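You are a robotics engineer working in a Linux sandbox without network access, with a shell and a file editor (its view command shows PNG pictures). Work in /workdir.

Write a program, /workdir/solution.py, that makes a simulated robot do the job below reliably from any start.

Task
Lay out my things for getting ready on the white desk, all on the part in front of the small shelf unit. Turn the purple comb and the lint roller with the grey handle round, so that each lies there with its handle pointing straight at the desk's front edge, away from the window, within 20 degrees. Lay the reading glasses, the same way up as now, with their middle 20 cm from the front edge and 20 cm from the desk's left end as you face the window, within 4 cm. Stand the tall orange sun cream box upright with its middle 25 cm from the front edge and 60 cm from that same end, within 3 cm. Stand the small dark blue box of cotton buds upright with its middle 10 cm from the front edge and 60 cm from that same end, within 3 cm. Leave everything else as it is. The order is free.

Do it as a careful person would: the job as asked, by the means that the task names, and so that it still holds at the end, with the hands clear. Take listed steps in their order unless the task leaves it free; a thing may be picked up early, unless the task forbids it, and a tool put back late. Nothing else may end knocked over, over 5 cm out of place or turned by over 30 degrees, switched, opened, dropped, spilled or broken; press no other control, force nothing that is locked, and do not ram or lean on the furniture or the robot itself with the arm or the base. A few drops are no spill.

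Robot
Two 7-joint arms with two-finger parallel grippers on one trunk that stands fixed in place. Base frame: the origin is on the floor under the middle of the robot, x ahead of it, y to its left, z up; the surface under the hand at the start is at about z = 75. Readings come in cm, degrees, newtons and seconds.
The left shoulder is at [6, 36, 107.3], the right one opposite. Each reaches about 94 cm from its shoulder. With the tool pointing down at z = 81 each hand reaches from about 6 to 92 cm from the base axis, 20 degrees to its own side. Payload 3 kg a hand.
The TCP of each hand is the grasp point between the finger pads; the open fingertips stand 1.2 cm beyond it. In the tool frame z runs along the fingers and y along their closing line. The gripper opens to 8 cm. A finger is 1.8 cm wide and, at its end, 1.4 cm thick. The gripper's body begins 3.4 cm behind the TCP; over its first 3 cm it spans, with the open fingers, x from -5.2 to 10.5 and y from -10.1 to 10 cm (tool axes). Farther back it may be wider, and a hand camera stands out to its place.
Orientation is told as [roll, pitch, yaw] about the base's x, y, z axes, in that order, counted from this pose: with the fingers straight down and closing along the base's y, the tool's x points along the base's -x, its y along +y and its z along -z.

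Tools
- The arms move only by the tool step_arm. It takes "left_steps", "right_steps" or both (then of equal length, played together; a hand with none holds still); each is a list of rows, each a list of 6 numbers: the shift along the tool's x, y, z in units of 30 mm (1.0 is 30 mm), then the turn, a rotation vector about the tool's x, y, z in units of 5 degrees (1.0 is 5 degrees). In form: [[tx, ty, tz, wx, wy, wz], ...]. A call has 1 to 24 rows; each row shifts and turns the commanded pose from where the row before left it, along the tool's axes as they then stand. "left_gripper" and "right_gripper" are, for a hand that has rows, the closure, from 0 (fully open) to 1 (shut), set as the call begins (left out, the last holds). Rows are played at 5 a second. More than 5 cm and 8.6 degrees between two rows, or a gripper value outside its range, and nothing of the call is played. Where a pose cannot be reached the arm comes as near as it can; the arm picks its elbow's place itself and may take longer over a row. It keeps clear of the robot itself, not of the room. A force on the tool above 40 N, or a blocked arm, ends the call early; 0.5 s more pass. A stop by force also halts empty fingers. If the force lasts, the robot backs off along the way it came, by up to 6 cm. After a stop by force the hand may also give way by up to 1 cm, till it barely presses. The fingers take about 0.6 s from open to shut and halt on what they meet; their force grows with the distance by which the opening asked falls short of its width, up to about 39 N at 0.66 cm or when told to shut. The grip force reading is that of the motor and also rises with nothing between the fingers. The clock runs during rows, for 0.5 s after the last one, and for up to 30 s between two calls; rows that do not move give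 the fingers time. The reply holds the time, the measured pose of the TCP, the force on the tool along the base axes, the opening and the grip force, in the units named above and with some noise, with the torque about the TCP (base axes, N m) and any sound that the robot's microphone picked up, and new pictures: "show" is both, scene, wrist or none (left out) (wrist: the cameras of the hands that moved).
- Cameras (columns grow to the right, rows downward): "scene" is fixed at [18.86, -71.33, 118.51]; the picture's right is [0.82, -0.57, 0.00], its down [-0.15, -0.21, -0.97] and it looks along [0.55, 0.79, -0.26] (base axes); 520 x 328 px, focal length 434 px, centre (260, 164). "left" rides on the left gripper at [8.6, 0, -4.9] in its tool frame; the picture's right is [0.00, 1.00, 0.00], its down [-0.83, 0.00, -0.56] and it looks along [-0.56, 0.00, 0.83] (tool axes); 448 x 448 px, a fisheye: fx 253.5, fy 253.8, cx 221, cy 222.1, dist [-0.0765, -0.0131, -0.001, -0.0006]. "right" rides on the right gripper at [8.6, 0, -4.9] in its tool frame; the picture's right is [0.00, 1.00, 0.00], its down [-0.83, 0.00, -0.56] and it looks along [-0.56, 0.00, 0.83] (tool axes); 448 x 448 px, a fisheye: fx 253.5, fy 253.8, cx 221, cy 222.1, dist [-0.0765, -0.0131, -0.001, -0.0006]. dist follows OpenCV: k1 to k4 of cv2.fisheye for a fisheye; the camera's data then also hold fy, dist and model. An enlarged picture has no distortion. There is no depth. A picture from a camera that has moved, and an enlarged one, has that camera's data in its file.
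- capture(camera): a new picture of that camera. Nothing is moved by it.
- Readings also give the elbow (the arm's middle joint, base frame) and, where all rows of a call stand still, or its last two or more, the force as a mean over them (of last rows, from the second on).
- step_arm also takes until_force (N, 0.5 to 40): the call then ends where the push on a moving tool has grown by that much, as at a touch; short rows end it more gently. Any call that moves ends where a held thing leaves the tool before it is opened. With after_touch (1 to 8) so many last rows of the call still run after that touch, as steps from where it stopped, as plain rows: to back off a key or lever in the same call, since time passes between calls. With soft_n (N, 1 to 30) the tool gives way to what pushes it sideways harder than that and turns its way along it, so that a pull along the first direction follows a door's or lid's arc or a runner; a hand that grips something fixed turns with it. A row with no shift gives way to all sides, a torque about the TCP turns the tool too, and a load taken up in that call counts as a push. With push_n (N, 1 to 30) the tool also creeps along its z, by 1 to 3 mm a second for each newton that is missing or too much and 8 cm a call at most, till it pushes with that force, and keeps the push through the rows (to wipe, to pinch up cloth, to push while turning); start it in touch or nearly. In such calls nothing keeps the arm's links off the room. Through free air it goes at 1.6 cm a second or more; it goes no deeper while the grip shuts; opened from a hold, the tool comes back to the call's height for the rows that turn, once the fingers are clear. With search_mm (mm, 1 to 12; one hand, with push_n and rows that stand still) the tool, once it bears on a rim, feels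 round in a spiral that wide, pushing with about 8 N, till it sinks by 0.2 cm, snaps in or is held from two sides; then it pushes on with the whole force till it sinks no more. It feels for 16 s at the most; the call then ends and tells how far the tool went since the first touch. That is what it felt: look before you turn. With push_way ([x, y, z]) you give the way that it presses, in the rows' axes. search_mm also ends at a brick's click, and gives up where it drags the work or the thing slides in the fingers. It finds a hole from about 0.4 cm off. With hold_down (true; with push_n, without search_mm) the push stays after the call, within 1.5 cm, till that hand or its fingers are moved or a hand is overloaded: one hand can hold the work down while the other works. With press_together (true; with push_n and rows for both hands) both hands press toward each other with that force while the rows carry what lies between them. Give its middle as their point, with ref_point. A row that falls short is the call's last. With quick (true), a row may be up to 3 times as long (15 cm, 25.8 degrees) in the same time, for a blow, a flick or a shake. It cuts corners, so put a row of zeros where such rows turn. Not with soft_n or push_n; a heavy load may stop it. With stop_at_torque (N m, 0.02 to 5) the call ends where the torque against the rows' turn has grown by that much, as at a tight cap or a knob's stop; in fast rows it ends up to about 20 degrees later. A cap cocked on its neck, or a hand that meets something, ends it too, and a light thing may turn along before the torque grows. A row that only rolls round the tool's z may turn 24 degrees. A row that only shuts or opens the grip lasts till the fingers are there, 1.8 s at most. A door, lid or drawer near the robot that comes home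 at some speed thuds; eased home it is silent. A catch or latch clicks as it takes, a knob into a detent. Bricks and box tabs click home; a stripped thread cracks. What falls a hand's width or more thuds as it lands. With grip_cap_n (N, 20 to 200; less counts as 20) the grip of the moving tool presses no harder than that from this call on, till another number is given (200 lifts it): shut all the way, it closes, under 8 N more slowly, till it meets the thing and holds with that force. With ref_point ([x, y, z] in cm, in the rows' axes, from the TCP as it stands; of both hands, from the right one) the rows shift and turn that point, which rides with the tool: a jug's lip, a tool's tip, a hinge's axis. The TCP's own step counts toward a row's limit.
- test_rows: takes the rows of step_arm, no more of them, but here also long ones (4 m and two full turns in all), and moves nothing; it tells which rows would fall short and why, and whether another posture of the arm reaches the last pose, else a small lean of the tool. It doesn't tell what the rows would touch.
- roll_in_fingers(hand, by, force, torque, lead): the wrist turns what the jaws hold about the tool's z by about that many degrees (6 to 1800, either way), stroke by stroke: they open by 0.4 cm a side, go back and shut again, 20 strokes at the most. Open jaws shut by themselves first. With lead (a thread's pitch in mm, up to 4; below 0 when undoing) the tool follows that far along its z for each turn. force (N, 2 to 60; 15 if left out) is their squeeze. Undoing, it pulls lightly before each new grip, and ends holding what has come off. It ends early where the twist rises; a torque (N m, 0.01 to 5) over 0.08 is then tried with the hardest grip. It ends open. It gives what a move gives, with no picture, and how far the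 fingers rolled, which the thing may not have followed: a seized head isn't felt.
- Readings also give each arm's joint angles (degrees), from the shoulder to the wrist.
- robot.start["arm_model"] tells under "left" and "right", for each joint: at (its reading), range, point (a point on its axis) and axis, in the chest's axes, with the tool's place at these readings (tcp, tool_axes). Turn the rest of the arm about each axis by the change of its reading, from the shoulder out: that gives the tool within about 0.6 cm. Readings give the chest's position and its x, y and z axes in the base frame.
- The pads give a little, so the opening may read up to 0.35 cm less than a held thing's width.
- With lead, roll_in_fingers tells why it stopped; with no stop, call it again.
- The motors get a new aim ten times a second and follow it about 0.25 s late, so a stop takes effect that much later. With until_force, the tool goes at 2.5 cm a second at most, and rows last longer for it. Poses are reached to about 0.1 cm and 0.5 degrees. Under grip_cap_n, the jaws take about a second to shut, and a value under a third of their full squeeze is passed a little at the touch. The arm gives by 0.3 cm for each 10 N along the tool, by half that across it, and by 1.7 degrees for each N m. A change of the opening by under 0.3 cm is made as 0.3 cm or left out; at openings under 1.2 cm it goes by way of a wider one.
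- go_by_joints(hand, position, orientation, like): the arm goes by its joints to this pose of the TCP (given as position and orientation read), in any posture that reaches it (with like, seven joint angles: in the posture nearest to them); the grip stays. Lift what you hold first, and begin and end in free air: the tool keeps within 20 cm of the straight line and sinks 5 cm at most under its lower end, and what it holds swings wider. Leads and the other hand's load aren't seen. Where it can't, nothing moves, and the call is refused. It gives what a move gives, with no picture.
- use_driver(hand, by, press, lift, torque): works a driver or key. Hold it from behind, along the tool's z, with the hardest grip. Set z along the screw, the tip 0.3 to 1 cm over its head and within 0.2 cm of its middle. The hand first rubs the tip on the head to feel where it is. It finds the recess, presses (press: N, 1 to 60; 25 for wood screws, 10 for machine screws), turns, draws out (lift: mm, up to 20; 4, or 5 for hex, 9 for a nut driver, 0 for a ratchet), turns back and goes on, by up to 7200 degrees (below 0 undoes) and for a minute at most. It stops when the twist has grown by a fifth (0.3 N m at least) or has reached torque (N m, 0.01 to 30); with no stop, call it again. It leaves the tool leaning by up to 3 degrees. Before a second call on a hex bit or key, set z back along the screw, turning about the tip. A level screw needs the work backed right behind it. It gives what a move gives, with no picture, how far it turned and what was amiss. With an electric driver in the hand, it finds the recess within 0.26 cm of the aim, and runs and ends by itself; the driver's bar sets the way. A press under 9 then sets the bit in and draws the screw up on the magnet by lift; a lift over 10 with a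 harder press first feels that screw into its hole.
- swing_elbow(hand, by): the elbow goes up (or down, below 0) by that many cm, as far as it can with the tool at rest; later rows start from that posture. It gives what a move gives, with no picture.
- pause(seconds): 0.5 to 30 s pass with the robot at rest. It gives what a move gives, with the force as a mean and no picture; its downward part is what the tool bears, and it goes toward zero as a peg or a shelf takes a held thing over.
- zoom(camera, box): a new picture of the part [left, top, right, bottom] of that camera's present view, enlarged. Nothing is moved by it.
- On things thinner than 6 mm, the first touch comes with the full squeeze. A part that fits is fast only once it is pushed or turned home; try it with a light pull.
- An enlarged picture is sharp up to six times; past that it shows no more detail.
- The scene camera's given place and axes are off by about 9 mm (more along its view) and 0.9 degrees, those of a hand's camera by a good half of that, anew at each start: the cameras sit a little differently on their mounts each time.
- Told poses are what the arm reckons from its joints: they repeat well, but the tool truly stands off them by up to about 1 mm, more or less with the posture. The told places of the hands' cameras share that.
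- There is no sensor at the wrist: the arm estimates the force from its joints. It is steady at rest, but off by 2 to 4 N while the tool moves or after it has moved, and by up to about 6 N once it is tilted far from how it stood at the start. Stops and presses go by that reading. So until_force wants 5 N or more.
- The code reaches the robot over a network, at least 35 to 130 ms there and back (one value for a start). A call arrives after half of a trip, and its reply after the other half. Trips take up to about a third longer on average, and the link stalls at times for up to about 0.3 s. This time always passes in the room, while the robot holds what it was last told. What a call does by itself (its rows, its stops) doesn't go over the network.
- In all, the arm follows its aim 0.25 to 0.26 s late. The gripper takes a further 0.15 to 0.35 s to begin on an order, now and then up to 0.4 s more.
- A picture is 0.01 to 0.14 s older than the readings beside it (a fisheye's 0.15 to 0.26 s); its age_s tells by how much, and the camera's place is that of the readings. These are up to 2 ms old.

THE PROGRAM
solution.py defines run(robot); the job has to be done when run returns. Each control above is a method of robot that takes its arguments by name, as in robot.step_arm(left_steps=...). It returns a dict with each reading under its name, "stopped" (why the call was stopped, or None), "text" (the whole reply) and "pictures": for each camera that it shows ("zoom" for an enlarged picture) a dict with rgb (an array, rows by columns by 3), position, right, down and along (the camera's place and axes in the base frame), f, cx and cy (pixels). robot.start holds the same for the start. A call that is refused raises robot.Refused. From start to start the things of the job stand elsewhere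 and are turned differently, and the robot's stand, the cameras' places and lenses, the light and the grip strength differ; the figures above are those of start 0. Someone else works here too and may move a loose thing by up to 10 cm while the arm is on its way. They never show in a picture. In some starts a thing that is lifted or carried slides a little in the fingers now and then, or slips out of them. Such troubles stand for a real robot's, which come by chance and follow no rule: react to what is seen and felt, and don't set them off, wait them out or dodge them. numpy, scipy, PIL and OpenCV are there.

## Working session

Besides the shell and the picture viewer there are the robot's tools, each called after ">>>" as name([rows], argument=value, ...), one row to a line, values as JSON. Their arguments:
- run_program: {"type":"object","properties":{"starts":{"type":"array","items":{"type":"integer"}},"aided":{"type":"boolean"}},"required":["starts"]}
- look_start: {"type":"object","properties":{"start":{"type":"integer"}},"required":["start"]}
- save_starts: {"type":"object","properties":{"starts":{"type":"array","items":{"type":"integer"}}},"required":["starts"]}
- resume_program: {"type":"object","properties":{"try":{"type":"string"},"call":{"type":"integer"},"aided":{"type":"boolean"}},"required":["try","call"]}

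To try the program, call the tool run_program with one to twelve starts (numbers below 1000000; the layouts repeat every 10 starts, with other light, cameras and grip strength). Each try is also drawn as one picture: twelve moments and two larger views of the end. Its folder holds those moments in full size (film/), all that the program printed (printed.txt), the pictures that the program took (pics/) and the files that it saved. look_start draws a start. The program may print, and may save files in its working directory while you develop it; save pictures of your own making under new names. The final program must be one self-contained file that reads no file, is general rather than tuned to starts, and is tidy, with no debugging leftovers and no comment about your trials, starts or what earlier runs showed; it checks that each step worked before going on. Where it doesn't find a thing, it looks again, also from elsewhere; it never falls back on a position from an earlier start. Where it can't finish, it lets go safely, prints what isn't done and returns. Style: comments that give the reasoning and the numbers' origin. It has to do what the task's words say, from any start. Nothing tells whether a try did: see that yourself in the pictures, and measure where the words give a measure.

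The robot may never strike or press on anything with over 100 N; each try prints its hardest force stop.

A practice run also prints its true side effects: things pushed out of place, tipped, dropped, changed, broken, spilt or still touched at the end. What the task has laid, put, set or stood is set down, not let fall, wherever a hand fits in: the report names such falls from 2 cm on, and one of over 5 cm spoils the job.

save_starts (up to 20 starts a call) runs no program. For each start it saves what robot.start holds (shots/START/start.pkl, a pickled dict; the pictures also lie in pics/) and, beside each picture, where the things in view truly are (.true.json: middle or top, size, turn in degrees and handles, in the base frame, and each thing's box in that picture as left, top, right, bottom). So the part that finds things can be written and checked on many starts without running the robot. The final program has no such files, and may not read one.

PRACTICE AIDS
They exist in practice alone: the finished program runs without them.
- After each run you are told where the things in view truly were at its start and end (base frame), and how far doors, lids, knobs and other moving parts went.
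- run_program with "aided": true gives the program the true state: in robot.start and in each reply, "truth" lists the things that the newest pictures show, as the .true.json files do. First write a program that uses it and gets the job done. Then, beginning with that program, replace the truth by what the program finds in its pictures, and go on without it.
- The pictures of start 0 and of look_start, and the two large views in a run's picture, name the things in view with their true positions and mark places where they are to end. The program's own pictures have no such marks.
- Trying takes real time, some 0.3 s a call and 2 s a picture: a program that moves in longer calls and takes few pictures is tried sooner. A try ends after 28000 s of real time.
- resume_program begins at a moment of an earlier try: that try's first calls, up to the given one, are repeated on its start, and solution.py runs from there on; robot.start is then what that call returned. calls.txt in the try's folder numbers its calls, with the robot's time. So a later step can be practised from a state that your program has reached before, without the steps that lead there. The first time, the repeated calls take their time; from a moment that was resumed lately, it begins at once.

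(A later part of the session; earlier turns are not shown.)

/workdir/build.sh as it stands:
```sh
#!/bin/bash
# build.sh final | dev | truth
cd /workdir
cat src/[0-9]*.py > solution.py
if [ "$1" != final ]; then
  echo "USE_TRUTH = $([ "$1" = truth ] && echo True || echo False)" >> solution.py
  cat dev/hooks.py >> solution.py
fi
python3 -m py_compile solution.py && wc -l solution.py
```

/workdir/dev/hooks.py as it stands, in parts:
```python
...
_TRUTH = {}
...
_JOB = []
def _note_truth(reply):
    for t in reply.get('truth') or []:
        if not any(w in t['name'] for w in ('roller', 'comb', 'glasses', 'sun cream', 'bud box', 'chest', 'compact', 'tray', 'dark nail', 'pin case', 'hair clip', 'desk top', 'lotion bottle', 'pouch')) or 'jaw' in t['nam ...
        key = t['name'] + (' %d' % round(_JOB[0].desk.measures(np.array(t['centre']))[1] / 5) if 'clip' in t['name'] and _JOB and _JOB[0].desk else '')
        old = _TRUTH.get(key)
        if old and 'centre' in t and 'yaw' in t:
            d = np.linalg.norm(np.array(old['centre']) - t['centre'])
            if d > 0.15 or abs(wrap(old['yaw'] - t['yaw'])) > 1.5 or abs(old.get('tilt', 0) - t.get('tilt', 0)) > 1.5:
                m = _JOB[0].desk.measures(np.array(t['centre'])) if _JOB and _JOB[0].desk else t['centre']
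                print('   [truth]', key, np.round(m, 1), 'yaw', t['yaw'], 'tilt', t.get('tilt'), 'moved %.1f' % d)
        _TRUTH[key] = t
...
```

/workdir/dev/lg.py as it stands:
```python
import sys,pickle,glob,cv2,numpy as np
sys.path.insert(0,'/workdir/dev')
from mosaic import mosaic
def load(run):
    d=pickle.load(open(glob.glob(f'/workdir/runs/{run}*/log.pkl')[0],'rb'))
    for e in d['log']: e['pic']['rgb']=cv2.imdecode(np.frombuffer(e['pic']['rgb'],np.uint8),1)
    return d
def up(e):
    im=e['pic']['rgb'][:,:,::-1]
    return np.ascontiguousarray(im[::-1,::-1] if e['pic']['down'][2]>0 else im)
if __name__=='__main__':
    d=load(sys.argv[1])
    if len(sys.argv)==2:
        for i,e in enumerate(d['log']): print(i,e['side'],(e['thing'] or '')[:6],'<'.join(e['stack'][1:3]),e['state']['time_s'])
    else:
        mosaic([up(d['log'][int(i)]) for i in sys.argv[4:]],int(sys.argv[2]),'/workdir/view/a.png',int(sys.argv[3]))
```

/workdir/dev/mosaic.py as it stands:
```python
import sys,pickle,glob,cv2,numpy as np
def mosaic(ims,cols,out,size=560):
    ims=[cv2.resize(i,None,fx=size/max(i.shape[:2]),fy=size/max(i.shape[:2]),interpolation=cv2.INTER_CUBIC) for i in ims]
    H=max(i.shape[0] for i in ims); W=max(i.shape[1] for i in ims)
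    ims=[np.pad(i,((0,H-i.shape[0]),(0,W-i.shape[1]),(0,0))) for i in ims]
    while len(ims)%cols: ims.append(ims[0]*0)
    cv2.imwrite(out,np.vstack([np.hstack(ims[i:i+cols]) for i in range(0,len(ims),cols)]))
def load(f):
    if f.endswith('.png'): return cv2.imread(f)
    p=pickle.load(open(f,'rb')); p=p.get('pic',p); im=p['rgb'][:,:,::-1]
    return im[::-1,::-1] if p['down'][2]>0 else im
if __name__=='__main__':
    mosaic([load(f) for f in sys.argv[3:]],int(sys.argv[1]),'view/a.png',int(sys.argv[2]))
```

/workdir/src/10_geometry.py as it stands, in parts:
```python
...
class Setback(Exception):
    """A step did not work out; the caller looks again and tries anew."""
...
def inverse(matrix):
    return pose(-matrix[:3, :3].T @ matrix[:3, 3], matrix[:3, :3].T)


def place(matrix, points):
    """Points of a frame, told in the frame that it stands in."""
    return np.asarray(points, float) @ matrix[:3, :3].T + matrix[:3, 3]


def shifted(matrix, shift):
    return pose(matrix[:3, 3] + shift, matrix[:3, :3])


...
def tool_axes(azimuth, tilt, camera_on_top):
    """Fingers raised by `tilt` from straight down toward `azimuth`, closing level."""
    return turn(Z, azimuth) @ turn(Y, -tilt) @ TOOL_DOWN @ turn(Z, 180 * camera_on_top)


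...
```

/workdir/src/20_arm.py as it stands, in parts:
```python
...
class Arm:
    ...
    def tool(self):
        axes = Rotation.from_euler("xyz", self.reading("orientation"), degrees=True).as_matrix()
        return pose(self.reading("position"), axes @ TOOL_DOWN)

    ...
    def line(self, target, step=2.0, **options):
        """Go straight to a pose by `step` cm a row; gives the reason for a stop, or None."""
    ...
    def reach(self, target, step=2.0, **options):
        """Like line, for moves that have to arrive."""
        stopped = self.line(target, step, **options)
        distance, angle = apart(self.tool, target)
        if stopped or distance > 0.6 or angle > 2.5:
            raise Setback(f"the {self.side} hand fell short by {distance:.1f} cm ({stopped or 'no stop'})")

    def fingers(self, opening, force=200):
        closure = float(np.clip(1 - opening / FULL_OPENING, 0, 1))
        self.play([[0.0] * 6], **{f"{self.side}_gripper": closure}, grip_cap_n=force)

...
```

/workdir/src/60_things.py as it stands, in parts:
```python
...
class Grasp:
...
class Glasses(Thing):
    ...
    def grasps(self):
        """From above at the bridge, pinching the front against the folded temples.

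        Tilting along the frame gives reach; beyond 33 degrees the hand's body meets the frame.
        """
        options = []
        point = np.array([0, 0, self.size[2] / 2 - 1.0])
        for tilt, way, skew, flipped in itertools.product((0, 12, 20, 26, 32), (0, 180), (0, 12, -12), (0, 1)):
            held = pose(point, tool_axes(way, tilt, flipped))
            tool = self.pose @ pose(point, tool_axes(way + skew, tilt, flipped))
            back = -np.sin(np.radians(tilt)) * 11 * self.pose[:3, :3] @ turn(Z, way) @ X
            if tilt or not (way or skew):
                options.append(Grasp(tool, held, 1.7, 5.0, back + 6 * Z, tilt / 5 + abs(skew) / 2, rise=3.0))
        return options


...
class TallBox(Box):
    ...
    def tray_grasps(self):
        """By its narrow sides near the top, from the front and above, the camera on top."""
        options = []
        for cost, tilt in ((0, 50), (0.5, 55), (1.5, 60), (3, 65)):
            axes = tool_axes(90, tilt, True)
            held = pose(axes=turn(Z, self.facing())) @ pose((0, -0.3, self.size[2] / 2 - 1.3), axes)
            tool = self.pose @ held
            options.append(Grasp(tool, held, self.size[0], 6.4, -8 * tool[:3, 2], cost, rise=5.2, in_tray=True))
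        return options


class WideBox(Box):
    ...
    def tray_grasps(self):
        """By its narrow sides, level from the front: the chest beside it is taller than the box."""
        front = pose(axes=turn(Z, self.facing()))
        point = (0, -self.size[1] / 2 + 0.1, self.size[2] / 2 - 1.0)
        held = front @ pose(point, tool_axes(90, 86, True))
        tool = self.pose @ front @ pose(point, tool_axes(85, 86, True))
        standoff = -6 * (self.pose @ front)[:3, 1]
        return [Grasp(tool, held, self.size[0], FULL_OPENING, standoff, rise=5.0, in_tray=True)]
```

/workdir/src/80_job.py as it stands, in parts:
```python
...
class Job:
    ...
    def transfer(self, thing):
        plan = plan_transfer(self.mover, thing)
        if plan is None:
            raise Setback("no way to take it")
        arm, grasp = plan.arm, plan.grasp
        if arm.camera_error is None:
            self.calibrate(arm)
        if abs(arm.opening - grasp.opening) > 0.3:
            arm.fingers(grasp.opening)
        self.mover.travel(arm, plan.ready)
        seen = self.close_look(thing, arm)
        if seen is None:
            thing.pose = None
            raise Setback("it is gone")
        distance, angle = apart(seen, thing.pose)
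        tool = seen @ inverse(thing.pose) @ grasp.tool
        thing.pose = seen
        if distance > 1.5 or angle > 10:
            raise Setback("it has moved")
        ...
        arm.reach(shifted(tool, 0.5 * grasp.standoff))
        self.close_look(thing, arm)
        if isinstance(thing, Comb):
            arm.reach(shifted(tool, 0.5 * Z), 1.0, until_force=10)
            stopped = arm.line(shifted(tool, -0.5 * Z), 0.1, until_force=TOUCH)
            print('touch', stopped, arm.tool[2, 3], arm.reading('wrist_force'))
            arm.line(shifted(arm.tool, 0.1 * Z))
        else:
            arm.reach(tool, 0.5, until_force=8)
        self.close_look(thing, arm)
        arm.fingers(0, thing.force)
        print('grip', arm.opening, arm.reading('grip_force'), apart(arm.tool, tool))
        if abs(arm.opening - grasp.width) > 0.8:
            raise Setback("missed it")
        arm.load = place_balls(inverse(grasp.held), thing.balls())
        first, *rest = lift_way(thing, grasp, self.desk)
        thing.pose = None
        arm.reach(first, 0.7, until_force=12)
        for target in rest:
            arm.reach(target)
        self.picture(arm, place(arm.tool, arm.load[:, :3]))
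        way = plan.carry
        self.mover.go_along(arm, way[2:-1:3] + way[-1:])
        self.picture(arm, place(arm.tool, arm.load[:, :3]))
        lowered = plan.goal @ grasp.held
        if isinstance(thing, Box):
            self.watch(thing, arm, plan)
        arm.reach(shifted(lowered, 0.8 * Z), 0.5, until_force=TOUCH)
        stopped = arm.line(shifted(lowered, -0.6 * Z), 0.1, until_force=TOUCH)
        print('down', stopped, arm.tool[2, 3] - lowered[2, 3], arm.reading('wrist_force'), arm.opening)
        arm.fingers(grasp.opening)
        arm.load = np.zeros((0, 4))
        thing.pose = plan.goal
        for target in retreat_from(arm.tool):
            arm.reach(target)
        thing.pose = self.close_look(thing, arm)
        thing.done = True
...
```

```bash
cd /workdir && grep -v "counter\|card case" runs/005_start0/printed.txt | sed -n 18,70p | cut -c1-220; python3 dev/lg.py 005 4 448 14 15 17 21 22 23 25 26
```

```text
   [truth] purple comb [16.1 31.1 75.9] yaw -180.0 tilt 0 moved 2.3
   [stop] step_arm stopped in row 10 (left hand): the force on the tool changed by as much as was asked; the commanded pose now lies on the row's line, as far along as the tool got
   [truth] purple comb [16.1 31.1 75.2] yaw -179.0 tilt 0 moved 0.7
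down stopped in row 10 (left hand): the force on the tool changed by as much as was asked; the commanded pose now lies on the row's line, as far along as the tool got -0.030000000000001137 [1.4, -0.4, -1.4] 1.22
grip 2.02 19.2 (np.float64(0.09695359714832506), np.float64(0.2690768762144322))
   [truth] reading glasses [ 33.4  28.6 106.8] yaw -60.0 tilt 0 moved 2.9
   [truth] reading glasses [ 22.8  28.7 106.8] yaw -60.0 tilt 0 moved 10.6
   [truth] reading glasses [21.9 25.4 96.6] yaw -56.0 tilt 0 moved 10.8
   [truth] reading glasses [20.8 22.1 86.3] yaw -52.0 tilt 0 moved 10.9
   [truth] reading glasses [20.1 20.  79.5] yaw -50.0 tilt 0 moved 7.2
   [truth] reading glasses [20.1 20.  77.1] yaw -50.0 tilt 0 moved 2.3
   [stop] step_arm stopped in row 12 (left hand): the force on the tool changed by as much as was asked; the commanded pose now lies on the row's line, as far along as the tool got
   [truth] reading glasses [20.1 20.  76.5] yaw -50.0 tilt 0 moved 0.6
down stopped in row 12 (left hand): the force on the tool changed by as much as was asked; the commanded pose now lies on the row's line, as far along as the tool got 0.0799999999999983 [1.6, 0.4, -1.1] 2.02
   [stop] step_arm stopped in row 7 (left hand): the force on the tool changed by as much as was asked; the commanded pose now lies on the row's line, as far along as the tool got
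blue box of cotton buds: the left hand fell short by 0.6 cm (stopped in row 7 (left hand): the force on the tool changed by as much as was asked; the commanded pose now lies on the row's line, as far along as the tool go
   [truth] white compact [ 35.5  28.9 102.1] yaw -94.0 tilt 0 moved 2.4
   [truth] pink mini chest [39.2 29.4 95.9] yaw -92.0 tilt 0 moved 0.7
   [truth] lip balm [35.3 29.4 96.7] yaw -83.0 tilt 10 moved 0.8
   [stop] step_arm stopped in row 7 (left hand): the force on the tool changed by as much as was asked; the commanded pose now lies on the row's line, as far along as the tool got
blue box of cotton buds: the left hand fell short by 0.5 cm (stopped in row 7 (left hand): the force on the tool changed by as much as was asked; the commanded pose now lies on the row's line, as far along as the tool go
   [truth] white compact [ 35.7  29.  102.1] yaw -92.0 tilt 0 moved 0.2
   [truth] pink mini chest [39.4 29.2 95.9] yaw -91.0 tilt 0 moved 0.3
   [truth] lip balm [35.5 29.4 96.7] yaw -82.0 tilt 8 moved 0.2
   [stop] step_arm stopped in row 7 (left hand): the force on the tool changed by as much as was asked; the commanded pose now lies on the row's line, as far along as the tool got
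blue box of cotton buds: the left hand fell short by 0.6 cm (stopped in row 7 (left hand): the force on the tool changed by as much as was asked; the commanded pose now lies on the row's line, as far along as the tool go
grip 4.11 26.9 (np.float64(0.07348469228349148), np.float64(0.14142134726243089))
   [truth] orange sun cream box [ 39.4  41.7 102.8] yaw -90.0 tilt 0 moved 5.3
   [truth] reading glasses [20.  19.8 76.4] yaw -50.0 tilt 0 moved 0.2
   [truth] orange sun cream box [ 25.5  41.7 102.7] yaw -90.0 tilt 0 moved 13.9
   [truth] blue cotton bud box [28.  26.4 78.1] yaw -135.0 tilt 97 moved 24.4
   [truth] reading glasses [19.6 19.4 76.4] yaw -50.0 tilt 0 moved 0.6
   [truth] blue cotton bud box [29.2 24.6 77.4] yaw -131.0 tilt 90 moved 2.3
   [truth] orange sun cream box [25.3 49.6 95.2] yaw -90.0 tilt 0 moved 10.9
   [truth] pink tray [31.4 39.7 82.6] yaw -109.0 tilt 80 moved 12.3
   [truth] orange sun cream box [25.1 57.4 87.7] yaw -90.0 tilt 0 moved 10.8
   [truth] orange sun cream box [25.  60.1 85.2] yaw -90.0 tilt 0 moved 3.7
   [truth] orange sun cream box [24.9 60.  82.9] yaw -90.0 tilt 0 moved 2.2
   [stop] step_arm stopped in row 15 (left hand): the force on the tool changed by as much as was asked; the commanded pose now lies on the row's line, as far along as the tool got
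   [truth] orange sun cream box [24.9 60.  82.1] yaw -90.0 tilt 0 moved 0.8
down stopped in row 15 (left hand): the force on the tool changed by as much as was asked; the commanded pose now lies on the row's line, as far along as the tool got -0.04999999999999716 [0.0, 1.2, -1.0] 4.11
cpu 4 s
```

View /workdir/view/a.png

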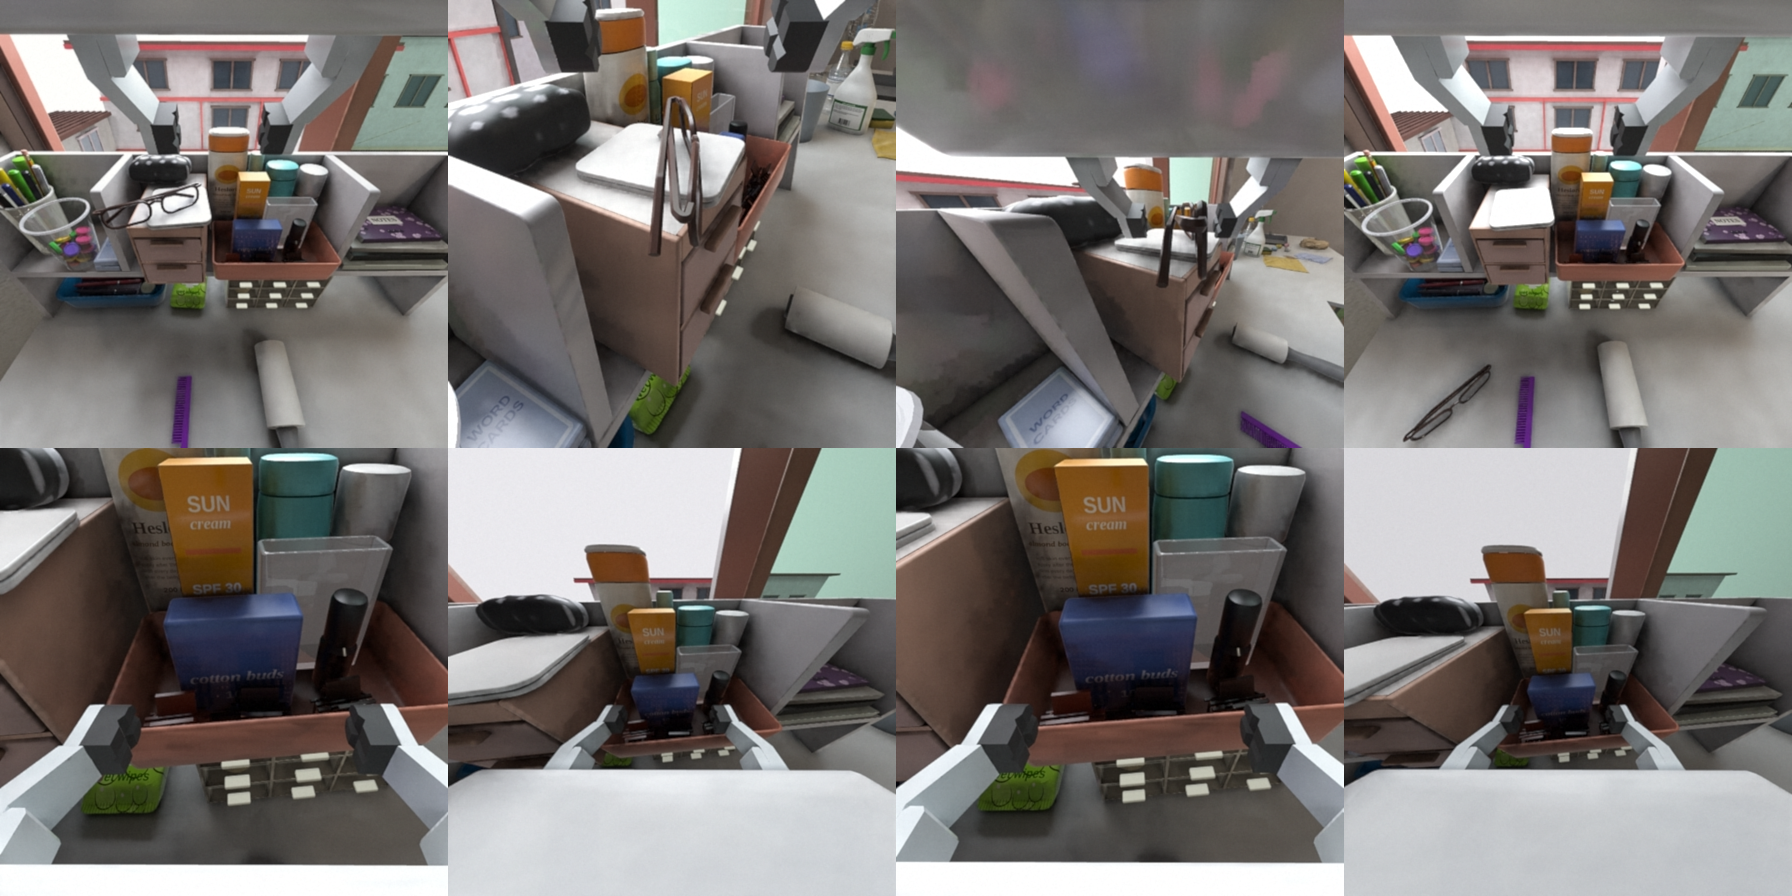

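```bash
cd /workdir && python3 - <<'EOF'
import re
s=open('src/60_things.py').read()
s=s.replace("tool_axes(85, 86, True)","tool_axes(96, 86, True)")
s=s.replace("Grasp(tool, held, 1.7, 5.0","Grasp(tool, held, 2.0, 5.0")
s=s.replace("cost, rise=5.2, in_tray=True","cost, rise=8.8, in_tray=True")
open('src/60_things.py','w').write(s)
s=open('src/80_job.py').read()
s=s.replace("""        else:
            arm.reach(tool, 0.5, until_force=8)
""","""        else:
            try:
                arm.reach(tool, 0.5, until_force=8)
            except Setback:
                arm.line(shifted(tool, grasp.standoff))
                raise
""")
s=s.replace("""            raise Setback("missed it")""","""            arm.fingers(grasp.opening)
            arm.line(shifted(tool, grasp.standoff))
            raise Setback("missed it")""")
s=s.replace("""        lowered = plan.goal @ grasp.held
        if isinstance""","""        lowered = plan.goal @ grasp.held
        print('hover', arm.opening)
        if arm.opening < grasp.width - 0.8:
            raise Setback("lost it")
        if isinstance""")
open('src/80_job.py','w').write(s)
s=open('dev/hooks.py').read()
s=s.replace("""            if d > 0.15 or abs(""","""            holder = next((a for a in _JOB[0].arms if len(a.load)), None) if _JOB else None
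            if holder is not None and t['name'] in _MAIN and np.linalg.norm(holder.tool[:3, 3] - t['centre']) < 9:
                rel = place(inverse(holder.tool), t['centre']); was = _TRUTH.get('rel ' + key)
                if was is None or np.linalg.norm(was[0] - rel) > 0.2 or abs(was[1] - t.get('tilt', 0)) > 1.5:
                    print('   [held]', key, np.round(rel, 2), 'tilt', t.get('tilt'), 'opening', holder.opening, 't', reply.get('time_s'))
                    _TRUTH['rel ' + key] = (rel, t.get('tilt', 0))
            elif d > 0.15 or abs(""")
s=s.replace("""'moved %.1f' % d)""","""'moved %.1f' % d, 't', reply.get('time_s'))""")
open('dev/hooks.py','w').write(s)
EOF
./build.sh truth && python3 dev/t4.py 0 1 2 2>&1 | tail -20
```

```text
1143 solution.py
START 0
lint roller  l cost 1.1 g 0.0 camtop 0 [16. 46.] -180 [ 25.  43.  17.  82. -14.  57. -20.] [   7.   54.   32.   84.  -33.   51. -130.] 8 0.1s
purple comb  l cost 0.8 g 0.0 camtop 0 [16. 31.] -180 [ 12.  31.  11. 105.  -8.  45.  -9.] [ -10.   46.   34.  103.  -37.   42. -136.] 10 0.1s
reading glas l cost 8.5 g 5.2 camtop 0 [20. 20.]  -50 [  1.  36.  11.  69.  16.  60. -57.] [ -5.  41.  16. 110.  34.  13. -76.] 8 0.3s
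blue box of  r cost 2.0 g 0.0 camtop 1 [10. 60.]  -90 [  41.   47.  -16.   81. -138.   35.  -22.] [  53.   33.  -22.  136. -145.   68.    2.] 8 0.1s
orange sun c l cost 2.7 g 0.5 camtop 1 [25. 60.]  -90 [  28.   40.   -6.   76.  -53.   20. -112.] [ 42.  61.  -6.  60. -65.  30. -88.] 8 0.2s
START 1
lint roller  l cost 4.1 g 0.0 camtop 0 [16. 48.] -180 [ -21.   10.    8.  134.   -2.   36. -147.] [ 22.  26. -28. 132.  27.  27.  18.] 12 0.2s
purple comb  l cost 1.8 g 0.0 camtop 0 [16. 31.] -180 [ -12.    1.  -10.  150.    0.   29. -118.] [ -29.   17.    2.  149.   -2.   14. -160.] 3 0.0s
reading glas l cost 5.6 g 0.0 camtop 0 [20. 20.]    0 [-26.  11. -10. 100.   2.  69. -51.] [-29.  20. -11. 142.  12.  19.  -6.] 8 0.3s
blue box of  l cost 1.8 g 0.0 camtop 1 [10. 60.]  -90 [   3.   16.  -15.  133. -133.   60.  -19.] [  23.   33.    0.  130. -110.   80.  -15.] 8 0.1s
orange sun c l cost 1.9 g 0.0 camtop 1 [25. 60.]  -90 [-17.   5.  -9. 123. -73.  14. -94.] [ -9.  26.   6. 114. -94.  33. -57.] 7 0.1s
START 2
lint roller  r cost 2.9 g 0.0 camtop 0 [16. 48.] -180 [18. 40. 12. 86. -9. 55. 16.] [  -9.   48.   37.  100.  -38.   46. -134.] 11 0.2s
purple comb  r cost 2.4 g 0.0 camtop 0 [16. 31.] -180 [29. 60.  7. 53. -7. 68. 57.] [  14.   60.   31.   75.  -34.   54. -128.] 14 0.9s
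reading glas l cost 8.2 g 5.2 camtop 0 [20. 20.]  -50 [  1.  39.  16.  66.  10.  59. -51.] [ -4.  43.  19. 110.  22.  10. -63.] 8 0.2s
blue box of  l cost 1.8 g 0.0 camtop 1 [10. 60.]  -90 [  35.   50.   -3.   77. -121.   48.  -42.] [  56.   58.    1.   82. -115.   66.  -36.] 8 0.1s
orange sun c r cost 2.6 g 0.5 camtop 1 [25. 60.]  -90 [  27.   40.   -6.   76.  -53.   20. -112.] [  15.   35.   -6.   98. -138.    9.  -34.] 8 0.1s
```

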